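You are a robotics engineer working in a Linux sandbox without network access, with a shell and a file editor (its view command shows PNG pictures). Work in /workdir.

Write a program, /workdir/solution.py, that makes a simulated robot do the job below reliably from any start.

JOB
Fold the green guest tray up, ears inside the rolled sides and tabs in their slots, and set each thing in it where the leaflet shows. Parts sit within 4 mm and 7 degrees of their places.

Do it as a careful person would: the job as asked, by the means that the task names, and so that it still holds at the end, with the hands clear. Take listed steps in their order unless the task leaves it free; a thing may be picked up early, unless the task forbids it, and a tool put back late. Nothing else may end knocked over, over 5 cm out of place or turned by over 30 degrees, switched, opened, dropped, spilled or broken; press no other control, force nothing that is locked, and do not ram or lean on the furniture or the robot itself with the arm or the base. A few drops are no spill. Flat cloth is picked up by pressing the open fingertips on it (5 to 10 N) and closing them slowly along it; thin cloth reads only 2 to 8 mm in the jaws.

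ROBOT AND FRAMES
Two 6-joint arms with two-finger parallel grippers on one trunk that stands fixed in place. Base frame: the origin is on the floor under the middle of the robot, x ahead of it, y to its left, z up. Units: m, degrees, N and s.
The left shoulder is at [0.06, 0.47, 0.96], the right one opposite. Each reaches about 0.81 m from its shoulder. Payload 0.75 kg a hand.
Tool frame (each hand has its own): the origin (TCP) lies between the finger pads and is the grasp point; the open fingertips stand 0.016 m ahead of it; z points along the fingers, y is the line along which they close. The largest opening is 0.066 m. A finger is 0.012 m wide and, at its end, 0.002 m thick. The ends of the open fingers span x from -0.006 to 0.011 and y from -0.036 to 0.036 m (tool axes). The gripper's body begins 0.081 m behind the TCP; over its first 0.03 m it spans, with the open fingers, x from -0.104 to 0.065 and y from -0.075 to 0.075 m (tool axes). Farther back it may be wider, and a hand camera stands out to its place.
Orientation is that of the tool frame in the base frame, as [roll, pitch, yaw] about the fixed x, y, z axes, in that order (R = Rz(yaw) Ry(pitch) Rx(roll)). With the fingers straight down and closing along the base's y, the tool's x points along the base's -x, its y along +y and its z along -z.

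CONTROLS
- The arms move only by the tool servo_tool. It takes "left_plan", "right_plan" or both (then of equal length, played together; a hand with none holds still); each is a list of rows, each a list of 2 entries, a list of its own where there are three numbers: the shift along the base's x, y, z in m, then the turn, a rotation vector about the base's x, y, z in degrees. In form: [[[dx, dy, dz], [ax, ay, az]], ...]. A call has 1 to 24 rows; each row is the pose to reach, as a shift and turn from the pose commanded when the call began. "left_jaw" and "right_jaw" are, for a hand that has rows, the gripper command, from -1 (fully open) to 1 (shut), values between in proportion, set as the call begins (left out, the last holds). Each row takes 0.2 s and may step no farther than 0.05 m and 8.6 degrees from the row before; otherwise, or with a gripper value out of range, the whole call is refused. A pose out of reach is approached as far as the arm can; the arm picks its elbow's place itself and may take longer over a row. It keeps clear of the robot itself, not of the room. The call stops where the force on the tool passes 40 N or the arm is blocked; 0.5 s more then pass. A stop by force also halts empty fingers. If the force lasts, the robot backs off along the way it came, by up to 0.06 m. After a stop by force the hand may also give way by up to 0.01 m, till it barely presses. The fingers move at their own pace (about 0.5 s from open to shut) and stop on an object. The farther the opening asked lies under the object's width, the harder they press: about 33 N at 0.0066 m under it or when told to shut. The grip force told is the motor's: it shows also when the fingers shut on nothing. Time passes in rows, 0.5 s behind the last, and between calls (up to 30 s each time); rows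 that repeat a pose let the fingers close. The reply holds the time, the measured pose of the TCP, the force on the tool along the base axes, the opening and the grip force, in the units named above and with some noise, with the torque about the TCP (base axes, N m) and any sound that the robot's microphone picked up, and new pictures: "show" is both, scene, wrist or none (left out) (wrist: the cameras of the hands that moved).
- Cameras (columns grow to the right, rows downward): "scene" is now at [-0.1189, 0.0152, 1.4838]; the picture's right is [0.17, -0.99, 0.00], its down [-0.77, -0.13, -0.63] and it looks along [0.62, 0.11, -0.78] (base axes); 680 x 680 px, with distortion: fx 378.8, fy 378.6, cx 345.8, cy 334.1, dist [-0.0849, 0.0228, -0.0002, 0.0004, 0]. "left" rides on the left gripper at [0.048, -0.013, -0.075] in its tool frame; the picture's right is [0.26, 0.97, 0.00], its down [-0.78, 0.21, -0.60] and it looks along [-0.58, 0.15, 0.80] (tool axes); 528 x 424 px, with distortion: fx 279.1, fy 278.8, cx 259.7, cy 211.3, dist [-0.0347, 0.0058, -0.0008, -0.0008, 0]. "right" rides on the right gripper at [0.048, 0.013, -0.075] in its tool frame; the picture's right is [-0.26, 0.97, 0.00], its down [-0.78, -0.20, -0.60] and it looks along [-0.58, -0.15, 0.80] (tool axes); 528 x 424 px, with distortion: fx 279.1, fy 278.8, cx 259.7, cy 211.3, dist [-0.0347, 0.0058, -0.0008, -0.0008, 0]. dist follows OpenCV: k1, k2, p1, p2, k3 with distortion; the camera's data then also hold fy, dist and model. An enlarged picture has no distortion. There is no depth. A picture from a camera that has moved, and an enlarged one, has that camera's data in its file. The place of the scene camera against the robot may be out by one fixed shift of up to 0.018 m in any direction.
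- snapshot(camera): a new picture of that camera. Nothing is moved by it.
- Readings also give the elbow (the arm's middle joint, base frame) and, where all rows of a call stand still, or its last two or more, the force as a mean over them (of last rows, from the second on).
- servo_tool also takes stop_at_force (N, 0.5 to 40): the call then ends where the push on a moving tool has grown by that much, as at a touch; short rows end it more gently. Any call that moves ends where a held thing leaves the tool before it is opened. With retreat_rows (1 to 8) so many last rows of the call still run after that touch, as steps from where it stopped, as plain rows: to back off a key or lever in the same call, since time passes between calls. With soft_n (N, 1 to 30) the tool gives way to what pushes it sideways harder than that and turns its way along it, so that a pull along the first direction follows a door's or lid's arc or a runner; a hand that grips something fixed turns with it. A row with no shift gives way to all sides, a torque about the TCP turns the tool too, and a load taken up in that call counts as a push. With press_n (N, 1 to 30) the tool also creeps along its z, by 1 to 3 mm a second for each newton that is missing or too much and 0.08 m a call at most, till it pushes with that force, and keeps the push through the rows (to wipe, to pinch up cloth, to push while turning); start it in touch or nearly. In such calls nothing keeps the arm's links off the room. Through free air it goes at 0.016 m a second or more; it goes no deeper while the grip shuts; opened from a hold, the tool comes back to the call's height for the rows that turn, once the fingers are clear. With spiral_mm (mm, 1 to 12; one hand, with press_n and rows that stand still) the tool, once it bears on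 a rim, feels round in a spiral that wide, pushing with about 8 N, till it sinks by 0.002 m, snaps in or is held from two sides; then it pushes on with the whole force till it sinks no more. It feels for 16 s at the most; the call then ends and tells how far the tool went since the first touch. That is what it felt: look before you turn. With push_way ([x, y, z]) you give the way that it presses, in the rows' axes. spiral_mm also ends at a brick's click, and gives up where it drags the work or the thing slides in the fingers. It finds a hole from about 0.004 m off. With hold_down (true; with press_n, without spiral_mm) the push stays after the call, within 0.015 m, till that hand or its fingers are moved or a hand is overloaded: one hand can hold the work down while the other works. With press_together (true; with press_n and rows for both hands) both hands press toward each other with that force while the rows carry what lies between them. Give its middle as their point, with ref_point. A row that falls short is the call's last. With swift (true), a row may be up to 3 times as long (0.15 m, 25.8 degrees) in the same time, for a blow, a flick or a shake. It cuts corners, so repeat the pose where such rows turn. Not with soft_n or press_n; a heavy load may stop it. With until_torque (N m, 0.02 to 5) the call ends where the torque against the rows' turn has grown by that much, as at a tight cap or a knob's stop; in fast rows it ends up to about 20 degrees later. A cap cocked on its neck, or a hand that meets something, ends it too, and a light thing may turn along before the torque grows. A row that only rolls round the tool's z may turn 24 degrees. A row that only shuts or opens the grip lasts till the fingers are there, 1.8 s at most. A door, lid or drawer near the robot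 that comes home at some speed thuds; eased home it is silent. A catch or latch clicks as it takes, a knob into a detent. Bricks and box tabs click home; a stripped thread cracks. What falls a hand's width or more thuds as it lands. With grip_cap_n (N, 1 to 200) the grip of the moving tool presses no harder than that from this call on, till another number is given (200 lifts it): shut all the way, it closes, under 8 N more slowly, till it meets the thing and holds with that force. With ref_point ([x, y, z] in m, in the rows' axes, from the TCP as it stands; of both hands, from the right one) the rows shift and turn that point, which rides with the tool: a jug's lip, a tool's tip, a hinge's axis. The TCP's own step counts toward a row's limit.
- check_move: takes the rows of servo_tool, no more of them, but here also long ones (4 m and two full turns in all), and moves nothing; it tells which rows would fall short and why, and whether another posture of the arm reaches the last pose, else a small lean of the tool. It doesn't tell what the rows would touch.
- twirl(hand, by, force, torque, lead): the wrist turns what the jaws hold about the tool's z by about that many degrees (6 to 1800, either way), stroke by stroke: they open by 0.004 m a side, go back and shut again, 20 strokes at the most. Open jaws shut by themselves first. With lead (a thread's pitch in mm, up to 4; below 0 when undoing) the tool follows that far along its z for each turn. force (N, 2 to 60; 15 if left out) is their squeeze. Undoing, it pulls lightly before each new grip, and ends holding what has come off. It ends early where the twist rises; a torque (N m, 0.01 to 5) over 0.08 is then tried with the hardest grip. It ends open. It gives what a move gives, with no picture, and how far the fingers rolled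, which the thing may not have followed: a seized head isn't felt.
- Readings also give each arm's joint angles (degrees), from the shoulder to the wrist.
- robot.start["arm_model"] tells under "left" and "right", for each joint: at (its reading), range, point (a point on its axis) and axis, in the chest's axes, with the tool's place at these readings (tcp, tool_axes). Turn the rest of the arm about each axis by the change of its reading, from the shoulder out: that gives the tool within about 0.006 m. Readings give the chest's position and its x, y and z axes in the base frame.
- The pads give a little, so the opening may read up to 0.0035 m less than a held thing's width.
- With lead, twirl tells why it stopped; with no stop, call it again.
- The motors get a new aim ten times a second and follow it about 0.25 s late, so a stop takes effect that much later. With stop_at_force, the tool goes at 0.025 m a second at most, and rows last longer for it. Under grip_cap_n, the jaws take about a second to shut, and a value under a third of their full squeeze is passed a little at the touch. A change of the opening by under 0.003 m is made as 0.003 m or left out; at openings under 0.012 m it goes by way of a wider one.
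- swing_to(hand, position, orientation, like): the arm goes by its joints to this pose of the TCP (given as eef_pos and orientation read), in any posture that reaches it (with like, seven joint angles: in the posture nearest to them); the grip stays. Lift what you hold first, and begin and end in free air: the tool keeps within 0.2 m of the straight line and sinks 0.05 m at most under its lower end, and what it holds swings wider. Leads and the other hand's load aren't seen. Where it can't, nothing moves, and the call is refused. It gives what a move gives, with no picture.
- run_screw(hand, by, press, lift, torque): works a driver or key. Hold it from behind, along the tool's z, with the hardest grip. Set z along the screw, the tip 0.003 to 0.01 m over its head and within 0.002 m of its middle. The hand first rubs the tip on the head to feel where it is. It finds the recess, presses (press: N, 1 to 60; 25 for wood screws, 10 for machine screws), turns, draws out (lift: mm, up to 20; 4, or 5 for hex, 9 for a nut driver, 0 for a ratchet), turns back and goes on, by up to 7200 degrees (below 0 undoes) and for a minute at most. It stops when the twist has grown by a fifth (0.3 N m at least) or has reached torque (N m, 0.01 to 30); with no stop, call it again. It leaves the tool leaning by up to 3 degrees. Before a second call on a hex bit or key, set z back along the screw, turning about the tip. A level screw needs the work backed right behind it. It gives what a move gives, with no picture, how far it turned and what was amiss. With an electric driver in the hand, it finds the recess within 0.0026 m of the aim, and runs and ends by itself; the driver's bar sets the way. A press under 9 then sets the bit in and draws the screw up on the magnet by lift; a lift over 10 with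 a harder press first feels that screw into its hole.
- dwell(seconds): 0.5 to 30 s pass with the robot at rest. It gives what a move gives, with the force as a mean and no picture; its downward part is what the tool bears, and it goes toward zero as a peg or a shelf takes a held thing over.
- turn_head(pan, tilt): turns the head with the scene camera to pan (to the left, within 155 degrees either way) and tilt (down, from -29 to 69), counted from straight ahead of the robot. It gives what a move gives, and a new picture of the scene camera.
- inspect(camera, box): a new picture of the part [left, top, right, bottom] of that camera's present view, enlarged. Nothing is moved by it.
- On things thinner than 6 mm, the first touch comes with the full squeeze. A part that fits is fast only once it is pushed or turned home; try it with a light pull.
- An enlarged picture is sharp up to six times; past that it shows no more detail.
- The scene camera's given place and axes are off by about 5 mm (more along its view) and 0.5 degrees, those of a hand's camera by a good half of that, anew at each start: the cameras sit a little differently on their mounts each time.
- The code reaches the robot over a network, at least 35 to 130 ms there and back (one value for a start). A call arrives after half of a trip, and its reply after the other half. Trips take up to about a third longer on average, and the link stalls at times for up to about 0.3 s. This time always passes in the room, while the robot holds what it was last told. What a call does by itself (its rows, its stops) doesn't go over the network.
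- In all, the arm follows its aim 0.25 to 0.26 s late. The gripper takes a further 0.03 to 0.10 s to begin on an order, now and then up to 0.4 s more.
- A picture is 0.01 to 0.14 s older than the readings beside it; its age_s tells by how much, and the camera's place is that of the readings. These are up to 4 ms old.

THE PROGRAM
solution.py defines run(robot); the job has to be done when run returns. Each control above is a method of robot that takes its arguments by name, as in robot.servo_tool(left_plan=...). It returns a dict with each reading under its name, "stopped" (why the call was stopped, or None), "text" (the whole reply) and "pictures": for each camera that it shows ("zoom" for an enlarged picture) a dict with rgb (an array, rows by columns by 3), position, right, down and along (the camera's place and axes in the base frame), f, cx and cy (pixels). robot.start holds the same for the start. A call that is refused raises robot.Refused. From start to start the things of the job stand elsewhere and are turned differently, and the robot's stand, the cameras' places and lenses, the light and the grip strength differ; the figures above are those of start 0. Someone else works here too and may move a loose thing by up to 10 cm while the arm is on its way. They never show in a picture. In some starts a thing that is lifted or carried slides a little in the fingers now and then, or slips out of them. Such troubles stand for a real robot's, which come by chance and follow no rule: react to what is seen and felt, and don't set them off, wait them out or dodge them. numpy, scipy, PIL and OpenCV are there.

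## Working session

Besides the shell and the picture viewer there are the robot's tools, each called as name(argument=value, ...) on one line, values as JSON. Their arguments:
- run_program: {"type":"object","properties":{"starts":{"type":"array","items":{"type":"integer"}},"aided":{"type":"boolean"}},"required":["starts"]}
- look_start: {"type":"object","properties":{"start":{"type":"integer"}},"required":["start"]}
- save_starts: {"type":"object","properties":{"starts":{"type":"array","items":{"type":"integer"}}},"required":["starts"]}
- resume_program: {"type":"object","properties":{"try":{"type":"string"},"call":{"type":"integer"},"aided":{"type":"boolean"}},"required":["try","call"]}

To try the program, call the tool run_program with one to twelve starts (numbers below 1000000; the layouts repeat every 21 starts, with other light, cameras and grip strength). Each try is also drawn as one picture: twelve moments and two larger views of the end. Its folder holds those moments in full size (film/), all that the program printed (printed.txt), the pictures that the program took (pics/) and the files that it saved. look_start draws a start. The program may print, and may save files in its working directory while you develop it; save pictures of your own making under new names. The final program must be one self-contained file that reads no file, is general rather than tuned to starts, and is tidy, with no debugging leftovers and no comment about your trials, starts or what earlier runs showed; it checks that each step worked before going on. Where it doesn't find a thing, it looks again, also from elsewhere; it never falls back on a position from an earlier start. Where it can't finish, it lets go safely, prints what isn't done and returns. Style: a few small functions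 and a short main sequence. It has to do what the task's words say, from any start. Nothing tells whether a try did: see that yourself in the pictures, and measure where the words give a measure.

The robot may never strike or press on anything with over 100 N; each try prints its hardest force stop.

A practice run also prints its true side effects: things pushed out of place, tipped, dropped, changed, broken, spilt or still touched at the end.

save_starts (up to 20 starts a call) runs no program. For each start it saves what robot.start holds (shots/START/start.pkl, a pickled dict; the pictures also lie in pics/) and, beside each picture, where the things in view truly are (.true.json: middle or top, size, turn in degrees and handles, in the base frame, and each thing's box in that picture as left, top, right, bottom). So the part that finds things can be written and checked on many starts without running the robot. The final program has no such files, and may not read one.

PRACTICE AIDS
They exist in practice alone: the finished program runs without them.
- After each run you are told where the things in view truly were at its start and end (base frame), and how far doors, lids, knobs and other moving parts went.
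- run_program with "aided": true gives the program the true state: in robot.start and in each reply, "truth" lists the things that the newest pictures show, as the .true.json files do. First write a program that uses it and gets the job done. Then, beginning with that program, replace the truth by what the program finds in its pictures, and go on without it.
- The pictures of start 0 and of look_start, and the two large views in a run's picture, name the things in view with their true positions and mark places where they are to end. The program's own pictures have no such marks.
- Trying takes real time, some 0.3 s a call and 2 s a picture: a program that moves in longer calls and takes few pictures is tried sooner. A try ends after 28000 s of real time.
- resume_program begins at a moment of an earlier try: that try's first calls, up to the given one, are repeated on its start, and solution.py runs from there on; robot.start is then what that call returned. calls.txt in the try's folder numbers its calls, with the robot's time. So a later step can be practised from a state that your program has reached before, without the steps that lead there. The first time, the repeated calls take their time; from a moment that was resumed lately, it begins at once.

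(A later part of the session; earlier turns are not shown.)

resume_program(try="074_start69", call=82, aided=true)

```text
start 69: the program ran to its end; ended at 188 s after 0 calls; force stops 0; side effects: none; picture: runs/075_start69/film.png
truly, at the start (base frame, m): green guest tray middle [0.401, -0.031, 0.741], turned -100.0 degrees; mouthwash middle [0.418, -0.287, 0.776], turned 80.0 degrees; hand lotion middle [0.544, 0.204, 0.776], turned 80.0 degrees; guest soap middle [0.332, 0.22, 0.751], turned -89.0 degrees; cotton pad box middle [0.313, -0.269, 0.752], turned 47.0 degrees; lip balm tin middle [0.272, 0.233, 0.75], turned 176.0 degrees; green guest tray left front ear middle [0.348, 0.107, 0.741], turned to -0.0 degrees (shut 90.0, open 0.0); green guest tray right inner wall middle [0.372, -0.202, 0.741], turned to -0.0 degrees (shut 90.0, open 0.0); green guest tray front wall middle [0.325, -0.018, 0.741], turned to -0.0 degrees (shut 90.0, open 0.0); green guest tray right wall top middle [0.376, -0.179, 0.741], turned to -0.0 degrees (shut 90.0, open 0.0); green guest tray right outer wall middle [0.379, -0.156, 0.741], turned to 0.0 degrees (shut 90.0, open 0.0); green guest tray right front ear middle [0.305, -0.144, 0.741], turned to 0.0 degrees (shut 90.0, open 0.0); green guest tray left outer wall middle [0.423, 0.094, 0.741], turned to 0.0 degrees (shut 90.0, open 0.0); green guest tray right back ear middle [0.454, -0.17, 0.741], turned to 0.0 degrees (shut 90.0, open 0.0); green guest tray left wall top middle [0.427, 0.117, 0.741], turned to -0.0 degrees (shut 90.0, open 0.0); green guest tray left inner wall middle [0.43, 0.139, 0.741], turned to -0.0 degrees (shut 90.0, open 0.0)
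truly, at the end (base frame, m): green guest tray middle [0.401, -0.031, 0.741], turned -100.0 degrees; mouthwash middle [0.397, -0.326, 0.755], turned 149.0 degrees; hand lotion middle [0.544, 0.204, 0.776], turned 80.0 degrees; guest soap middle [0.332, 0.22, 0.751], turned -89.0 degrees; cotton pad box middle [0.313, -0.269, 0.752], turned 47.0 degrees; lip balm tin middle [0.272, 0.233, 0.75], turned 176.0 degrees; large flush button middle [0.322, 0.465, 0.761], turned -90.0 degrees; small flush button middle [0.322, 0.392, 0.761], turned -90.0 degrees; cover plate middle [0.446, 0.381, 0.767], turned -90.0 degrees; small trim ring middle [0.322, 0.319, 0.754], turned -90.0 degrees; back plate middle [0.422, 0.615, 0.769], turned -90.0 degrees; flush plate leaflet middle [0.584, 0.545, 0.897], turned -90.0 degrees; flush plate board middle [0.452, 0.605, 0.749], turned -90.0 degrees; green guest tray right inner wall middle [0.372, -0.202, 0.741], turned to -0.0 degrees (shut 90.0, open 0.0); green guest tray right wall top middle [0.376, -0.179, 0.741], turned to -0.0 degrees (shut 90.0, open 0.0); green guest tray right outer wall middle [0.379, -0.156, 0.741], turned to 0.0 degrees (shut 90.0, open 0.0)
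truly, parts that move: green guest tray left front ear turns from 90 (shut) to 0 (open) degrees: -0 at the start, -0 to -0 on the way, -0 at the end; green guest tray right inner wall turns from 90 (shut) to 0 (open) degrees: -0 at the start, -0 to -0 on the way, -0 at the end; green guest tray front wall turns from 90 (shut) to 0 (open) degrees: -0 at the start, -0 to -0 on the way, -0 at the end; green guest tray right wall top turns from 90 (shut) to 0 (open) degrees: -0 at the start, -0 to -0 on the way, -0 at the end; green guest tray right outer wall turns from 90 (shut) to 0 (open) degrees: 0 at the start, 0 to 0 on the way, 0 at the end; green guest tray right front ear turns from 90 (shut) to 0 (open) degrees: 0 at the start, 0 to 0 on the way, 0 at the end; green guest tray left outer wall turns from 90 (shut) to 0 (open) degrees: 0 at the start, 0 to 0 on the way, 0 at the end; green guest tray right back ear turns from 90 (shut) to 0 (open) degrees: 0 at the start, 0 to 0 on the way, 0 at the end
```

```bash
cd /workdir && cat runs/075_start69/log.txt | tail -30; ls runs/075_start69; cat build.sh; cat h/harness.py; cat h/watch.py; cat h/drop.py h/drop1.py h/quiet.py; wc -l src/*
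```

```text
Traceback (most recent call last):
  File "solution.py", line 2106, in run
    try: _run(D.spy)
         ~~~~^^^^^^^
  File "solution.py", line 1963, in run
    rig, bench = Rig(robot), None
                 ~~~^^^^^^^
  File "solution.py", line 302, in __init__
    self.scene_picture = robot.start["pictures"]["scene"]
                         ~~~~~~~~~~~~~~~~~~~~~~~^^^^^^^^^
KeyError: 'scene'

0|0 end
calls.txt
data.pkl
film
film.png
log.txt
printed.txt
settles.pkl
solution.py
#!/bin/bash
# build.sh [dev scripts]: all of src, then the harness and the given dev scripts
cd /workdir
if [ -z "$1" ]; then cat src/*.py > solution.py; else cat src/*.py h/harness.py > solution.py; for f in "$@"; do cat h/$f.py >> solution.py; done; fi
python3 -m py_compile solution.py


import pickle, time, os, traceback
np.set_printoptions(precision=1, suppress=True, linewidth=170)
def mm(p): return np.array(p)*1000-TABLE_HEIGHT*Z
class Spy:
    """counts calls, keeps the newest truth and sounds"""
    def __init__(s,robot): s.r=robot; s.start=robot.start; s.n=0; s.T={}; s.fresh={}; s.note(robot.start); s.Refused=robot.Refused; s.clock=0
    def note(s,r):
        s.clock=r.get('clock',0) or getattr(s,'clock',0)
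        if 'left_ft_force' in r: s.last=r
        if r.get('truth'):
            s.fresh={t['name'].replace('green guest ',''):t for t in r['truth']}; s.T.update(s.fresh)
    def __getattr__(s,name):
        def f(**k):
            r=getattr(s.r,name)(**k); s.n+=1; s.note(r)
            if r.get('stopped'): say('STOP',r['stopped'][:60])
            for l in r.get('text','').split('\n'):
                if name in('servo_tool','dwell') and not l.startswith(('left','right','clock','chest','head pan','stop','truth','picture')) and l.strip(): say('SOUND',l[:80],[k for k in r if k in l])
            return r
        return f
D=type('D',(),{})(); D.E=None; D.flip=None; D.data=[]; D.tag='start'; D.spy=None
def say(*a): print('%d|%.0f'%(D.spy.n,D.spy.clock),*a)
def true_name(key):
    f=-1 if D.flip else 1
    fa=lambda v:'front' if v*f<0 else 'back'; si=lambda v:'left' if v*f>0 else 'right'
    if key[0]=='wall': return 'tray %s wall'%fa(key[1])
    if key[0]=='ear': return 'tray %s %s ear'%(si(key[2]),fa(key[1]))
    return 'tray %s %s'%(si(key[1]),{'outer':'outer wall','top':'wall top','inner':'inner wall'}[key[0]])
def true_tray(like):
    t=D.spy.T['tray']; c=mm(t['centre']); yaw=yaw_of(like)+wrap(t['yaw']+90-yaw_of(like),180); P=flat_pose(c[0],c[1],yaw)
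    if D.E is None: D.E=like@inverse(P)
    D.flip=abs(wrap(t['yaw']+90-yaw))>90
    return Tray(D.E@P,{k:0. if k=='base' else D.spy.T[true_name(k)]['now'] for k in PANELS})
def true_thing(th):
    t=D.spy.T[th.name]; c=mm(t['centre']); return D.E@flat_pose(c[0],c[1],t['yaw'],c[2]-th.size[2]/2)
def pxy(P): return '(%.1f %.1f %.1f)'%(P[0,3],P[1,3],yaw_of(P))
def angs(t): return ' '.join('%.0f'%v for k,v in t.angles.items() if k!='base')
def record(kind,view,bench,extra=None):
    if 'tray' not in D.spy.T: return
    t=true_tray(bench.tray.pose)
    D.data.append(dict(kind=kind,tag=D.tag,rgb=view.rgb.astype(np.uint8),clicked=bench.tray.clicked,believed={th.name:th.pose for th in bench.things},focal=view.focal,centre=view.centre,pose=view.pose.copy(),stated=view.stated,
        tray=(t.pose,t.angles),belief=(bench.tray.pose.copy(),dict(bench.tray.angles)),flip=D.flip,things={th.name:true_thing(th) for th in bench.things if th.name in D.spy.T},
        tilts={th.name:D.spy.T[th.name].get('tilt') for th in bench.things if th.name in D.spy.T},
        room=(bench.edge,bench.board,bench.leaflet,bench.right_end),extra=extra,n=D.spy.n))
def dump(): pickle.dump(D.data,open('data.pkl','wb'))
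def checkpoint(bench):
    rig=bench.rig
    st=dict(hands=[h.__dict__ for h in rig.hands],scene_error=rig.scene_error,scene_picture=rig.scene_picture,tray=(bench.tray.pose,bench.tray.angles,bench.tray.clicked,bench.tray.pressed,bench.tray.printed),things=[t.pose for t in bench.things],
        rest={k:v for k,v in bench.__dict__.items() if k not in('rig','tray','things','missed')},E=D.E,n=D.spy.n,T=D.spy.T)
    pickle.dump(st,open('ck%d.pkl'%D.spy.n,'wb'))
def restore(spy,path):
    if not isinstance(path,str):
        key=lambda T:np.array([v for n in sorted(spy.T) if n in T for v in list(T[n].get('centre',[0,0,0]))]) if all(n in T for n in spy.T) else 9e9
        path=min(('/workdir/runs/%s.pkl'%p for p in path),key=lambda p:np.abs(key(pickle.load(open(p,'rb'))['T'])-key(spy.T)).sum()); print(path)
    st=pickle.load(open(path,'rb')); rig=Rig.__new__(Rig); rig.robot=spy; rig.clicks=0; rig.hands=[Hand.__new__(Hand) for _ in 'lr']
    for h,d in zip(rig.hands,st['hands']): h.__dict__.update(d)
    rig.scene_error,rig.scene_picture=st['scene_error'],st['scene_picture']; things=leaflet_things()
    for t,p in zip(things,st['things']): t.pose=p
    b=Bench.__new__(Bench); b.__dict__.update(st['rest']); b.rig,b.tray,b.things=rig,Tray(*st['tray'][:3],printed=st['tray'][-1]),things; rig.back=b.edge+230; D.E=st['E']; spy.n=st['n']; spy.T={**st['T'],**spy.T}
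    return b
def traced(f):
    def g(bench,*a):
        D.tag=f.__name__+''.join(' '+(x.thing.name if isinstance(x,Carry) else str(x)) for x in a if isinstance(x,(int,list,Carry))); checkpoint(bench); say('>',D.tag,'%s r%.0f %s'%(pxy(a[0].goal),a[0].room,a[0].hand.name[0]) if f.__name__=='carry' and a[0].hand else ''); return f(bench,*a)
    return g
for _n in 'slide shift fold_wall crease_back_wall fold_ear crease_end roll_end carry'.split(): globals()[_n]=traced(globals()[_n])
_make=Bench.make
def make(self,move):
    if move.room<2: say('  room %.0f'%move.room,move.side)
    return _make(self,move)
Bench.make=make
_settle=Rig.settle; D.settles=[]
def settle(self,hand,step):
    e0=apart(hand.pose,step.pose); n=D.spy.n; _settle(self,hand,step); D.settles.append((*e0,*apart(hand.pose,step.pose),D.spy.n-n,hand.joints[4],hand.joints[2],D.spy.n))
Rig.settle=settle
def dump(): pickle.dump(D.data,open('data.pkl','wb')); pickle.dump(D.settles,open('settles.pkl','wb'))
_look,_check_tray,_check_thing,_survey,_run,_zoom,_hand_view,_spot,_measure,_fit_pose,_advance=look,check_tray,check_thing,survey,run,Rig.zoom,Rig.hand_view,spot,measure_tray,fit_pose,advance
D.views=[]; D.scores={}; D.bench=None
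def zoom(self,*a): v=_zoom(self,*a); D.views.append(v); return v
def hand_view(self,*a): v=_hand_view(self,*a); D.views.append(copy(v)); return v
def spot(b,v,th,*a):
    r=_spot(b,v,th,*a); D.scores[th.name]=max(D.scores.get(th.name,0),r[0]); return r
_fo=fit_outline
def fit_outline(*a): r=_fo(*a); D.last=r[0]; return r
def measure_tray(v,t,k): p=v.pose.copy(); r=_measure(v,t,k); v.pose=p; D.shares.append(r); return r
def fit_pose(*a): D.share=_fit_pose(*a); return D.share
Rig.zoom,Rig.hand_view=zoom,hand_view
def look(b):
    D.views=[]; D.scores={}; D.shares=[]; D.bench=b; t0=time.process_time()
    try: _look(b)
    finally:
        for k,v in enumerate(D.views): record('scene' if k==0 else 'tile',v,b)
    o='  look %s sh %s sc %s %s p%d %.0fs'%(pxy(b.tray.pose),np.round(D.shares,2).tolist(),' '.join('%.2f'%s for s in D.scores.values()),angs(b.tray),b.tray.printed,time.process_time()-t0)
    if 'tray' in D.spy.T:
        t=true_tray(b.tray.pose); da=max(abs(t.angles[k]-b.tray.angles[k]) for k in PANELS)
        o+=' err %s'%pxy(inverse(t.pose)@b.tray.pose)+(' TRUE '+angs(t) if da>6 else '')
        for th in b.things:
            if th.name not in D.spy.T: continue
            P=true_thing(th); tilt=D.spy.T[th.name]['tilt']
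            if apart(P,th.pose)[0]>4 or tilt>2: o+=' [%s off %s tilt %s]'%(th.name,(th.pose-P)[:3,3],tilt)
    say(o,*['%s lying %s'%(t.name,t.pose[:3,2]) for t in b.things if lying(t.pose)])
    for th in b.things:
        if b.tray.finished and th.name in D.tag and b.tray.holds(th.pose[:3,3]):
            G=place_of(th,b.tray); o='    %s seen %s'%(th.name,pxy(inverse(G)@th.turned_like(th.pose,G)))
            if th.name in D.spy.T: G=place_of(th,replace(t,printed=b.tray.printed)); o+=' true %s'%pxy(inverse(G)@th.turned_like(true_thing(th),G))
            say(o)
def check_tray(b,hand):
    D.views=[]; b0=copy(b); D.share=-1
    try: c=_check_tray(b,hand)
    except Setback: say('  tray check failed %.2f'%D.share); raise
    finally: record('hover',D.views[0],b0,hand.name)
    e=inverse(true_tray(b.tray.pose).pose)@b.tray.pose if 'tray' in D.spy.T else np.eye(4)
    if D.share<0.65 or apart(e,np.eye(4))[0]>3.5 or D.tag.startswith('carry'): say('  tray check %.2f'%D.share,'corr',pxy(inverse(b0.tray.pose)@b.tray.pose),'err',pxy(e))
    return c
def check_thing(b,hand,th):
    D.views=[]; D.scores={}; p=th.pose
    try: c=_check_thing(b,hand,th)
    except Setback: say('  thing check failed %.2f'%D.last,(true_thing(th)-p)[:2,3] if th.name in D.spy.T else ''); raise
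    finally: record('thing',D.views[0],b,(hand.name,th.name,p))
    say('  thing check %.2f'%D.last,hand.name,'corr',(th.pose-p)[:2,3],'err',(th.pose-true_thing(th))[:2,3] if th.name in D.spy.T else '')
    return c
def survey(rig):
    if RESUME:
        b=restore(D.spy,RESUME); rig.__dict__.update(b.rig.__dict__); b.rig=rig; return b
    b=_survey(rig); say('edge %.0f board %.0f right %.0f place'%(b.edge,b.board,b.right_end),pxy(b.place),'leaflet',pxy(b.leaflet)); return b
class Enough(BaseException): pass
D.count={}
def advance(b):
    D.count[D.tag]=D.count.get(D.tag,0)+1
    if D.tag.startswith(UNTIL) or D.count[D.tag]>7: look(b); raise Enough
    return _advance(b)
def run(robot):
    D.spy=Spy(robot)
    try: _run(D.spy)
    except Enough: pass
    except Exception: print(traceback.format_exc()[-1500:])
    finally:
        dump(); say('end')
        if D.bench: checkpoint(D.bench)
RESUME=None
UNTIL='zzz'
RNG=np.random.default_rng(int(time.time())%1000)
_travel=Rig.travel; D.drop=None
def travel(self,hand,step):
    if step.holding and D.drop is not None:
        how,D.drop=D.drop,None
        if how=='far': _travel(self,hand,step)
        P=hand.pose_at(hand.aim); a=RNG.uniform(0,360); P=frame(P[:3,3]-15*Z,turn([cos(a),sin(a),0],D.tilt)@P[:3,:3])
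        self.follow(hand,[replace(step,pose=P),Step(P,66),Step(P,66,wait=1.5)]); raise Setback('test drop')
    return _travel(self,hand,step)
Rig.travel=travel
_cb=check_bottle
def check_bottle(b,th):
    D.views=[]; p=th.pose; D.scores={}; _cb(b,th); t=D.spy.T.get(th.name,{})
    say('  above %.2f'%D.scores.get(th.name,0),'head',lying(p),'hand',lying(th.pose),'tilt',t.get('tilt'),'err',(th.middle(th.pose)-apply(D.E,mm(t['centre']))) if D.E is not None else '')
    record('above',D.views[0],b,(th.name,p))
def advance(b):
    look(b); fallen=[t for t in b.things if lying(t.pose)]; D.k=getattr(D,'k',0)
    if fallen:
        D.fix=getattr(D,'fix',0)+1
        if D.fix>5: return True
        stand_up(b,fallen[0]); return False
    D.fix=0
    if D.k>=5: return True
    th=b.things[[1,2,0,3,2][D.k]]; D.k+=1; D.drop='near'; D.tilt=14 if th.bottle else 8
    near=np.array([b.edge+150,th.pose[1,3]])
    D.drop='far'; carry(b,plan_aside(b,th,near,lambda s:s[1,3]>b.right_end+40 and s[1,3]<b.board-50))
import builtins
_log=open('log.txt','w')
def print(*a): builtins.print(*a,file=_log,flush=True)
  124 src/00_head.py
  280 src/10_arm.py
  143 src/20_view.py
  195 src/30_tray.py
   61 src/35_state.py
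   68 src/40_calib.py
  166 src/50_things.py
   38 src/55_room.py
   78 src/60_plan.py
  105 src/65_bench.py
  140 src/66_look.py
  136 src/70_fold.py
  115 src/75_steps.py
  110 src/80_carry.py
  213 src/85_order.py
 1972 total
```

```bash
cd /workdir && cat src/00_head.py src/10_arm.py src/20_view.py
```

```text
"""Fold the green guest tray and set the five things in it.

Lengths are in mm, angles in degrees, forces in N. The axes are those of the base frame,
with z counted from the table top. Poses are 4 x 4 matrices. A hand's pose is that of the
point between its fingertips.
"""
from contextlib import suppress
from copy import copy
from dataclasses import dataclass, field, replace
from itertools import islice, product
from operator import itemgetter

import cv2
import numpy as np
from scipy import ndimage
from scipy.optimize import least_squares
from scipy.spatial import cKDTree

TABLE_HEIGHT = 740.0
X, Y, Z = np.eye(3)
ZERO = np.zeros(3)
by_score = itemgetter(0)


class Setback(Exception):
    """A step did not go as planned; look again and retry."""


class GiveUp(Exception):
    """The job cannot be finished."""


# ---------------------------------------------------------------- geometry

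def cos(angle):
    return np.cos(np.radians(angle))


def sin(angle):
    return np.sin(np.radians(angle))


def wrap(angle, period=360):
    return (angle + period / 2) % period - period / 2


def unit(vectors):
    return vectors / (np.linalg.norm(vectors, axis=-1, keepdims=True) + 1e-12)


def turn(axis, angle=1.0):
    """Rotation matrix for the rotation vector axis * angle."""
    return cv2.Rodrigues(np.radians(np.asarray(axis, float) * angle))[0]


def rotation_vector(rotation):
    return np.degrees(cv2.Rodrigues(np.ascontiguousarray(rotation))[0].ravel())


def frame(origin=ZERO, axes=np.eye(3)):
    pose = np.eye(4)
    pose[:3, :3], pose[:3, 3] = axes, origin
    return pose


def flat_pose(x, y, yaw, z=0.0):
    return frame([x, y, z], turn(Z, yaw))


def mirror(face, side):
    return np.diag([face, side, 1.0, 1.0])


def pointing(lean, toward, azimuth):
    """Axes of a hand that points down, its body leaning to one azimuth and its camera on another."""
    return turn(turn(Z, toward) @ Y, lean) @ turn(Z, azimuth + 180) @ turn(Y, 180)


def yaw_of(pose):
    return np.degrees(np.arctan2(pose[1, 0], pose[0, 0]))


def lying(pose):
    return pose[2, 2] < 0.5


def nudge(change):
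    """Pose for a shift and a rotation vector, given as six numbers."""
    return frame(change[:3], turn(change[3:]))


def swing(point, axis, angle):
    """Pose that turns space about a line."""
    rotation = turn(axis, angle)
    return frame(point - rotation @ point, rotation)


def inverse(pose):
    return frame(-pose[:3, :3].T @ pose[:3, 3], pose[:3, :3].T)


def apply(pose, points):
    return np.asarray(points) @ pose[:3, :3].T + pose[:3, 3]


def difference(start, end):
    """Shift and rotation vector that lead from one pose to another."""
    return end[:3, 3] - start[:3, 3], rotation_vector(end[:3, :3] @ start[:3, :3].T)


def apart(start, end):
    """Distance and angle between two poses."""
    return np.linalg.norm(difference(start, end), axis=1)


def in_place(pose, place, distance, angle):
    return (apart(pose, place) < [distance, angle]).all()


def blend(start, end, part):
    shift, rotation = difference(start, end)
    return frame(start[:3, 3] + part * shift, turn(rotation, part) @ start[:3, :3])


# ---------------------------------------------------------------- the arms

SHOULDER = np.array([60.0, 470.0, 960.0 - TABLE_HEIGHT])
UPPER_ARM, FOREARM, WRIST_TO_TIP, TCP_TO_TIP = 305.9, 300.0, 215.7, 16.0
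TOOL_IN_WRIST = np.array([[0.0, 0, 1], [0, 1, 0], [-1, 0, 0]])
WIDEST, CLEAR_HEIGHT, LEAFLET_SLOPE = 66.0, 125.0, 0.38
STIFFNESS = np.array([43, 265, 227, 10, 37, 10.4]) * np.pi / 180   # N m per degree
FRICTION = np.array([0.14, 0.107, 0.40, 0.18, 0.18, 0.12])         # degrees that a joint lags
LINK_MOMENTS = np.array([3.95, 2.6, 0.07])                         # N m, with the link level


def chain(side, joints):
    """Joint axes, a point on each, link directions and the hand's pose."""
    upper = turn(Z, joints[0]) @ turn(Y, joints[1])
    fore = upper @ turn(Y, joints[2] - 90)
    rolled = fore @ turn(X, joints[3])
    hand = rolled @ turn(Y, joints[4])
    shoulder = SHOULDER * [1, side, 1]
    elbow = shoulder + UPPER_ARM * upper[:, 2]
    wrist = elbow + FOREARM * fore[:, 0]
    axes = np.array([Z, upper[:, 1], upper[:, 1], fore[:, 0], rolled[:, 1], hand[:, 0]])
    points = np.array([shoulder, shoulder, elbow, wrist, wrist, wrist])
    links = np.array([upper[:, 2], fore[:, 0], hand[:, 0]])
    pose = frame(wrist + WRIST_TO_TIP * hand[:, 0], hand @ turn(X, joints[5]) @ TOOL_IN_WRIST)
    return axes, points, links, pose


def forward(side, joints):
    return chain(side, joints)[3]


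def shoulder_to_wrist(side, pose):
    return pose[:3, 3] - WRIST_TO_TIP * pose[:3, 2] - SHOULDER * [1, side, 1]


def within_reach(side, pose):
    """A hand's pose, drawn toward the shoulder if the arm would be stretched."""
    while np.linalg.norm(shoulder_to_wrist(side, pose)) > 585:
        pose = frame(-10 * unit(shoulder_to_wrist(side, pose) * [1, 1, 0])) @ pose
    return pose


def solve(side, pose):
    """Joint angles for a pose, with the elbow up and the wrist bent forward."""
    way = shoulder_to_wrist(side, pose)
    span = min(np.linalg.norm(way), UPPER_ARM + FOREARM - 0.1)
    pan = np.degrees(np.arctan2(way[1], way[0]))
    rise = np.arctan2(way[2], np.hypot(way[0], way[1]))
    rise += np.arccos((UPPER_ARM**2 + span**2 - FOREARM**2) / (2 * UPPER_ARM * span))
    lean = 90 - np.degrees(rise)
    elbow = np.degrees(np.arccos((span**2 - UPPER_ARM**2 - FOREARM**2) / (2 * UPPER_ARM * FOREARM)))
    m = (turn(Z, pan) @ turn(Y, lean + elbow - 90)).T @ pose[:3, :3] @ TOOL_IN_WRIST.T
    wrist = np.arctan2([m[1, 0], np.hypot(m[0, 1], m[0, 2]), m[0, 1]], [-m[2, 0], m[0, 0], m[0, 2]])
    return np.r_[pan, lean, elbow, np.degrees(wrist)]


def sag(side, joints):
    """How far the arm's weight bends each joint."""
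    axes, _, links, _ = chain(side, joints)
    carried = np.array([[1, 1, 1], [1, 1, 1], [0, 1, 1], [0, 0, 1], [0, 0, 1], [0, 0, 1]])
    return (axes @ np.cross(links, -Z).T * carried) @ LINK_MOMENTS / STIFFNESS


def wind_up(side, joints, force):
    """How far past its place each joint has to be aimed for the fingertips to exert a force."""
    axes, points, _, pose = chain(side, joints)
    return (axes * np.cross(pose[:3, 3] - points, force)).sum(1) / 1000 / STIFFNESS


@dataclass
class Step:
    """A pose to move to, the opening to have on the way and the force to exert there."""
    pose: np.ndarray
    jaws: float
    force: np.ndarray = field(default_factory=ZERO.copy)
    pace: float = 20.0          # mm for each row
    exact: bool = False         # work off the hand's error there
    holding: bool = False       # something is carried and must not leave the fingers
    squeeze: float = 200.0      # the most that the fingers may press
    wait: float = 0.0           # seconds to stay there

    def moved(self, pose):
        """The step as seen from a frame in which its own has this pose, mirrored or not."""
        mirror = np.diag([1, np.sign(np.linalg.det(pose)), 1, 1])
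        return replace(self, pose=pose @ self.pose @ mirror, force=pose[:3, :3] @ self.force)


class Hand:
    """One arm, with a model of its soft joints and of the errors of its readings."""

    def __init__(self, name, side, reply):
        self.name, self.side = name, side
        self.offsets, self.foot_error, self.mount_error = np.zeros(6), np.eye(4), np.eye(4)
        self.extra_lag, self.drive = np.zeros(6), np.zeros(6)
        self.read(reply)
        self.resync()
        self.aim, self.force = self.joints, ZERO

    def read(self, reply):
        roll, pitch, yaw = reply[self.name + "_orientation"]
        tcp = frame(np.array(reply[self.name + "_eef_pos"]) * 1000 - TABLE_HEIGHT * Z,
                    turn(Z, yaw) @ turn(Y, pitch) @ turn(X, roll))
        self.reading = solve(self.side, tcp @ frame(TCP_TO_TIP * Z))
        self.opening, self.gripping = reply[self.name + "_opening"] * 1000, reply[self.name + "_grip_force"] > 2

    @property
    def joints(self):
        return self.reading + self.offsets

    @property
    def pose(self):
        return self.pose_at(self.joints)

    def pose_at(self, joints):
        return self.foot_error @ forward(self.side, joints)

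    def joints_for(self, pose):
        return solve(self.side, inverse(self.foot_error) @ pose)

    def camera(self, reading, stated):
        """True pose of the hand's camera, from the pose that the robot states for it."""
        mount = inverse(forward(self.side, reading)) @ stated
        return self.pose_at(reading + self.offsets) @ mount @ self.mount_error

    def resync(self):
        """Take over the robot's command after it has reset it to the measured pose."""
        self.command = self.tcp(self.reading - sag(self.side, self.joints))

    def learn(self):
        """Put half of an error down to friction and half to the command not being where it was thought."""
        extra = self.extra_lag + self.drive * (self.aim - self.joints) / 2
        self.extra_lag = np.clip(extra, -0.12, 0.12)
        shift, rotation = difference(self.tcp(self.aim - self.offsets), self.tcp(self.reading))
        self.command = frame(self.command[:3, 3] + shift / 2, turn(rotation, 0.5) @ self.command[:3, :3])

    def tcp(self, reading):
        return forward(self.side, reading) @ frame(-TCP_TO_TIP * Z)

    def targets(self, steps):
        """One pair of joint angles and force for each row on the way through the steps."""
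        pose, force, targets = self.pose_at(self.aim), self.force, []
        for step in steps:
            distance, angle = apart(pose, step.pose)
            count = int(np.ceil(max(distance / step.pace, angle / 5,
                                    np.linalg.norm(step.force - force) / 4, 1)))
            parts = np.arange(1, count + 1) / count
            for part in np.r_[parts[:-1], 1 - np.array([0.45, 0.18, 0.06, 0]) / count] if step.exact else parts:
                targets.append((self.joints_for(blend(pose, step.pose, part)),
                                force + part * (step.force - force)))
            pose, force = step.pose, step.force
        return targets

    def rows(self, targets, moving):
        """Rows for servo_tool, with sag, friction and the wanted force allowed for."""
        start, rows, self.drive = self.command, [], np.zeros(6)
        before = self.joints + wind_up(self.side, self.joints, self.force)
        for self.aim, self.force in targets:
            wanted = self.aim + wind_up(self.side, self.aim, self.force)
            self.drive, before = np.clip(self.drive + (wanted - before) / 0.06, -1, 1) * moving, wanted
            bend = sag(self.side, self.aim)
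            lag = FRICTION + self.extra_lag + [0, 0.66 * abs(bend[1]), 0, 0, 0, 0]
            tcp = self.tcp(wanted - self.offsets - bend + self.drive * lag)
            excess = max(apart(self.command, tcp) / [48, 8.3])
            self.command = tcp if excess < 1 else blend(self.command, tcp, 1 / excess)
            shift, rotation = difference(start, self.command)
            rows.append([list(shift / 1000), list(rotation)])
        return rows


class Rig:
    """The robot: two hands, of which one moves at a time, and the cameras."""

    def __init__(self, robot):
        self.robot = robot
        self.hands = [Hand("left", 1, robot.start), Hand("right", -1, robot.start)]
        self.scene_error, self.clicks = np.eye(4), 0
        self.back = np.inf      # x that the hands keep in front of when they travel
        self.scene_picture = robot.start["pictures"]["scene"]

    def other(self, hand):
        return self.hands[hand is self.hands[0]]

    def call(self, control, **arguments):
        reply = getattr(self.robot, control)(**arguments)
        self.clicks += str(reply.get("heard")).count("click")
        for hand in self.hands:
            if hand.name + "_eef_pos" in reply:
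                hand.read(reply)
        return reply

    def play(self, hand, targets, step):
        """Move a hand through the targets while the other one keeps its pose and its push."""
        idle = self.other(hand)
        while targets:
            batch, targets = targets[:24], targets[24:]
            plans = {hand.name + "_plan": hand.rows(batch, True),
                     idle.name + "_plan": idle.rows([(idle.aim, idle.force)] * len(batch), False),
                     hand.name + "_jaw": float(np.clip(1 - 2 * step.jaws / WIDEST, -1, 1))}
            stopped = self.call("servo_tool", grip_cap_n=step.squeeze, **plans)["stopped"]
            if not stopped and in_place(hand.pose, hand.pose_at(hand.aim), 40, 20):
                continue
            stopped = stopped or "the arm did not follow"
            hand.resync()
            idle.resync()
            if step.holding or "held thing" not in stopped:
                hand.aim, hand.force = hand.joints, ZERO
                raise Setback(stopped)
            done = np.argmin([apart(hand.pose, hand.pose_at(aim))[0] for aim, _ in batch])
            targets = batch[min(done + 1, len(batch) - 1):] + targets

    def settle(self, hand, step):
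        """Work off what is left of a hand's error in free air. The joints stick, so this can take some tries."""
        for distance in (1, 1, 1.2, 1.5, 1.8, 2.2):
            if in_place(hand.pose, step.pose, distance, 0.6 * distance):
                return
            hand.learn()
            self.play(hand, [(hand.aim, hand.force)] * 2, step)

    def follow(self, hand, steps):
        """Move a hand through steps, in as few calls as they allow."""
        pending = []
        for step, following in zip(steps, steps[1:] + [None]):
            pending.append(step)
            same_grip = following and (following.jaws, following.squeeze) == (step.jaws, step.squeeze)
            if step.exact or step.wait or not same_grip:
                self.play(hand, hand.targets(pending + [step]), step)
                pending = []
            if step.exact:
                self.settle(hand, step)
            if step.wait:
                self.call("dwell", seconds=step.wait)

    def travel(self, hand, step):
        """Swing a hand by its joints to a step, high over the table and clear of the leaflets on the way."""
        def clear(pose, height):
            pose = frame(max(height - pose[2, 3], 0) * Z) @ pose
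            x, _, z = hand_points(replace(step, pose=pose)).T
            return frame(min(self.back + (z * LEAFLET_SLOPE - x).min(), 0) * X) @ pose

        start, goal = (clear(pose, CLEAR_HEIGHT) for pose in (hand.pose_at(hand.aim), step.pose))
        first, last = hand.joints_for(start), hand.joints_for(goal)
        parts = np.linspace(0, 1, int(np.abs(last - first).max() // 10) + 2)
        route = [clear(hand.pose_at(first + part * (last - first)), blend(start, goal, part)[2, 3]) for part in parts]
        self.follow(hand, [replace(step, pose=pose, pace=30, exact=False) for pose in route] + [step])

    def park(self, hand):
        pose = frame([330, 450 * hand.side, 190], pointing(0, 0, 180 - 30 * hand.side))
        if apart(hand.pose, pose)[0] > 20:
            self.travel(hand, Step(pose, WIDEST))

    def park_both(self):
        for hand in self.hands:
            self.park(hand)

    def release(self):
        """Ease off, let go and lift the hands that are low."""
        for hand in self.hands:
            if hand.pose[2, 3] < 100:
                step = Step(hand.pose, min(hand.opening + 14 * hand.gripping, WIDEST))
                with suppress(Setback):
                    self.follow(hand, [step, step, raised(step, 90)])

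    def hand_view(self, hand):
        view = View(self.robot.snapshot(camera=hand.name)["pictures"][hand.name])
        view.pose = hand.camera(hand.reading, view.stated)
        return view

    def turn_head(self, pan, tilt):
        self.scene_picture = self.call("turn_head", pan=pan, tilt=tilt)["pictures"]["scene"]
        return View(self.scene_picture, self.scene_error)

    def zoom(self, point, size):
        """Enlarged view of the scene camera, so many mm across at a point."""
        whole = View(self.scene_picture, self.scene_error)
        half = whole.scale(point) * size / 2
        middle = np.clip(whole.project(point), half, np.array(whole.rgb.shape[1::-1]) - 1 - half)
        reply = self.robot.inspect(camera="scene", box=[int(edge) for edge in np.r_[middle - half, middle + half]])
        return View(reply["pictures"]["zoom"], self.scene_error)


# ---------------------------------------------------------------- pictures

class View:
    """A picture without distortion, and the pose of the camera that took it."""

    def __init__(self, picture, error=np.eye(4)):
        self.focal = np.array([picture["f"], picture.get("fy") or picture["f"]])
        self.centre = np.array([picture["cx"], picture["cy"]])
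        self.rgb = np.asarray(picture["rgb"])
        if picture.get("dist") is not None:
            lens = np.vstack([np.column_stack([np.diag(self.focal), self.centre]), Z])
            self.rgb = cv2.undistort(self.rgb, lens, np.array(picture["dist"], float))
        self.rgb = self.rgb.astype(np.float32)
        axes = np.column_stack([picture[name] for name in ("right", "down", "along")])
        self.stated = frame(np.array(picture["position"]) * 1000 - TABLE_HEIGHT * Z, axes)
        self.pose = error @ self.stated

    @property
    def eye(self):
        return self.pose[:3, 3]

    @property
    def middle(self):
        return np.array(self.rgb.shape[1::-1]) / 2

    @property
    def pixels(self):
        return np.dstack(np.indices(self.rgb.shape[:2])[::-1])

    def project(self, points):
        local = (points - self.eye) @ self.pose[:3, :3]
        return self.centre + self.focal * local[..., :2] / np.maximum(local[..., 2:], 5)

    def scale(self, point):
        """Pixels for each mm at a point."""
        return self.focal[0] / max((point - self.eye) @ self.pose[:3, 2], 50)

    def rays(self, pixels):
        slopes = (pixels - self.centre) / self.focal
        return slopes @ self.pose[:3, :2].T + self.pose[:3, 2]

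    def on_level(self, pixels, height=0.0):
        """Where the rays through these pixels meet a level plane."""
        rays = self.rays(pixels)
        return self.eye + rays * (height - self.eye[2]) / np.minimum(rays[..., 2:], -1e-3)

    def sample(self, image, pixels, order=1):
        return ndimage.map_coordinates(image, [pixels[..., 1], pixels[..., 0]], order=order, mode="nearest")

    def contains(self, pixels, border=4):
        return ((pixels > border) & (pixels < np.array(self.rgb.shape[1::-1]) - 1 - border)).all(-1)

    def paint(self, polygons):
        """Mask of the pixels covered by polygons in space."""
        mask = np.zeros(self.rgb.shape[:2], np.uint8)
        for polygon in polygons:
            corners = np.clip(self.project(polygon), -3e4, 3e4)
            cv2.fillPoly(mask, [np.round(corners * 16).astype(np.int32)], 1, shift=4)
        return mask > 0


def opened(mask, width):
    return cv2.morphologyEx(mask.astype(np.uint8), cv2.MORPH_OPEN, np.ones((width, width), np.uint8)) > 0


def grown(mask, width):
    return cv2.dilate(mask.astype(np.uint8), np.ones((2 * width + 1,) * 2, np.uint8)) > 0


def blobs(mask, smallest):
    """Masks of the connected parts of a mask, the largest first."""
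    _, labels, stats, _ = cv2.connectedComponentsWithStats(mask.astype(np.uint8), connectivity=4)
    areas = stats[1:, cv2.CC_STAT_AREA]
    return [labels == index + 1 for index in np.argsort(-areas) if areas[index] >= smallest]


def pixels_of(mask):
    return np.argwhere(mask)[:, ::-1].astype(float)


def borders(view, strength, inside):
    """Points where an image falls off steeply beside a mask, with the outward normals there."""
    smooth = cv2.GaussianBlur(strength, (0, 0), 0.9)
    fall = -np.dstack(np.gradient(smooth)[::-1])
    steep = np.linalg.norm(fall, axis=2)
    candidates = grown(inside, 3) & (steep > 2) & (steep > 0.12 * smooth)
    points, normals = pixels_of(candidates), unit(fall[candidates])
    before, here, after = (view.sample(steep, points + k * normals) for k in (-1, 0, 1))
    points += normals * (0.5 * (before - after) / np.minimum(before - 2 * here + after, -1e-6))[:, None]
    within = view.sample(smooth, points - 2.5 * normals)
    beyond = np.minimum(*(view.sample(smooth, points + k * normals) for k in (1.5, 3)))
    good = (here >= before) & (here > after) & (beyond < 0.5 * within) & view.contains(points)
    good &= view.sample(inside, points - 2.5 * normals, 0)
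    return points[good], normals[good]


def draw(view, outline):
    """Pixels and outward normals of an outline in space."""
    points, tangents, outwards = outline
    pixels = view.project(points)
    across = unit(view.project(points + tangents) - pixels)[:, ::-1] * [1, -1]
    return pixels, across * np.sign(((view.project(points + outwards) - pixels) * across).sum(1))[:, None]


def match(view, seen, outline, gate):
    """Pair border points with the nearest like-facing points of an outline in space."""
    (pixels, normals), (drawn, across) = seen, draw(view, outline)
    spacing = 2 * view.focal[0] / np.linalg.norm(outline[0] - view.eye, axis=1).min()
    weight = 2 * gate + 2 * spacing
    distance, nearest = cKDTree(np.c_[drawn, weight * across]).query(np.c_[pixels, weight * normals])
    miss = ((drawn[nearest] - pixels) * across[nearest]).sum(1)
    good = (distance < 1.3 * gate + spacing) & (np.abs(miss) < gate)
    return good, nearest, across[nearest]


def fit(model, sights, prior, spread, gates, start=None):
    """Adjust numbers so that outlines meet the borders seen.

    model(numbers) gives a pair of camera pose and thing's pose for each sight, which is a view,
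    its border points and the thing's outline. Returns the numbers and each sight's share of
    border points that were met.
    """
    def misses(numbers, pairs, gate):
        errors = [(numbers - prior) / spread]
        for (view, _, _), (camera, thing), (points, pixels, across) in zip(sights, model(numbers), pairs):
            view.pose = camera
            miss = ((view.project(apply(thing, points)) - pixels) * across).sum(1) / (0.3 * gate)
            errors.append(np.sign(miss) * np.sqrt(np.log1p(miss**2) * 40 / (len(miss) + 100)))
        return np.concatenate(errors)

    numbers, shares = np.array(prior if start is None else start, float), []
    for gate in gates:
        pairs, shares = [], []
        for (view, seen, outline), (camera, thing) in zip(sights, model(numbers)):
            view.pose = inverse(thing) @ camera
            good, nearest, across = match(view, seen, outline, gate)
            pairs.append((outline[0][nearest[good]], seen[0][good], across[good]))
            shares.append(good.sum() / max(len(good), 1))
        numbers = least_squares(misses, numbers, x_scale=spread, max_nfev=6, args=(pairs, gate)).x
    misses(numbers, pairs, gates[-1])
    return numbers, np.array(shares)
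```

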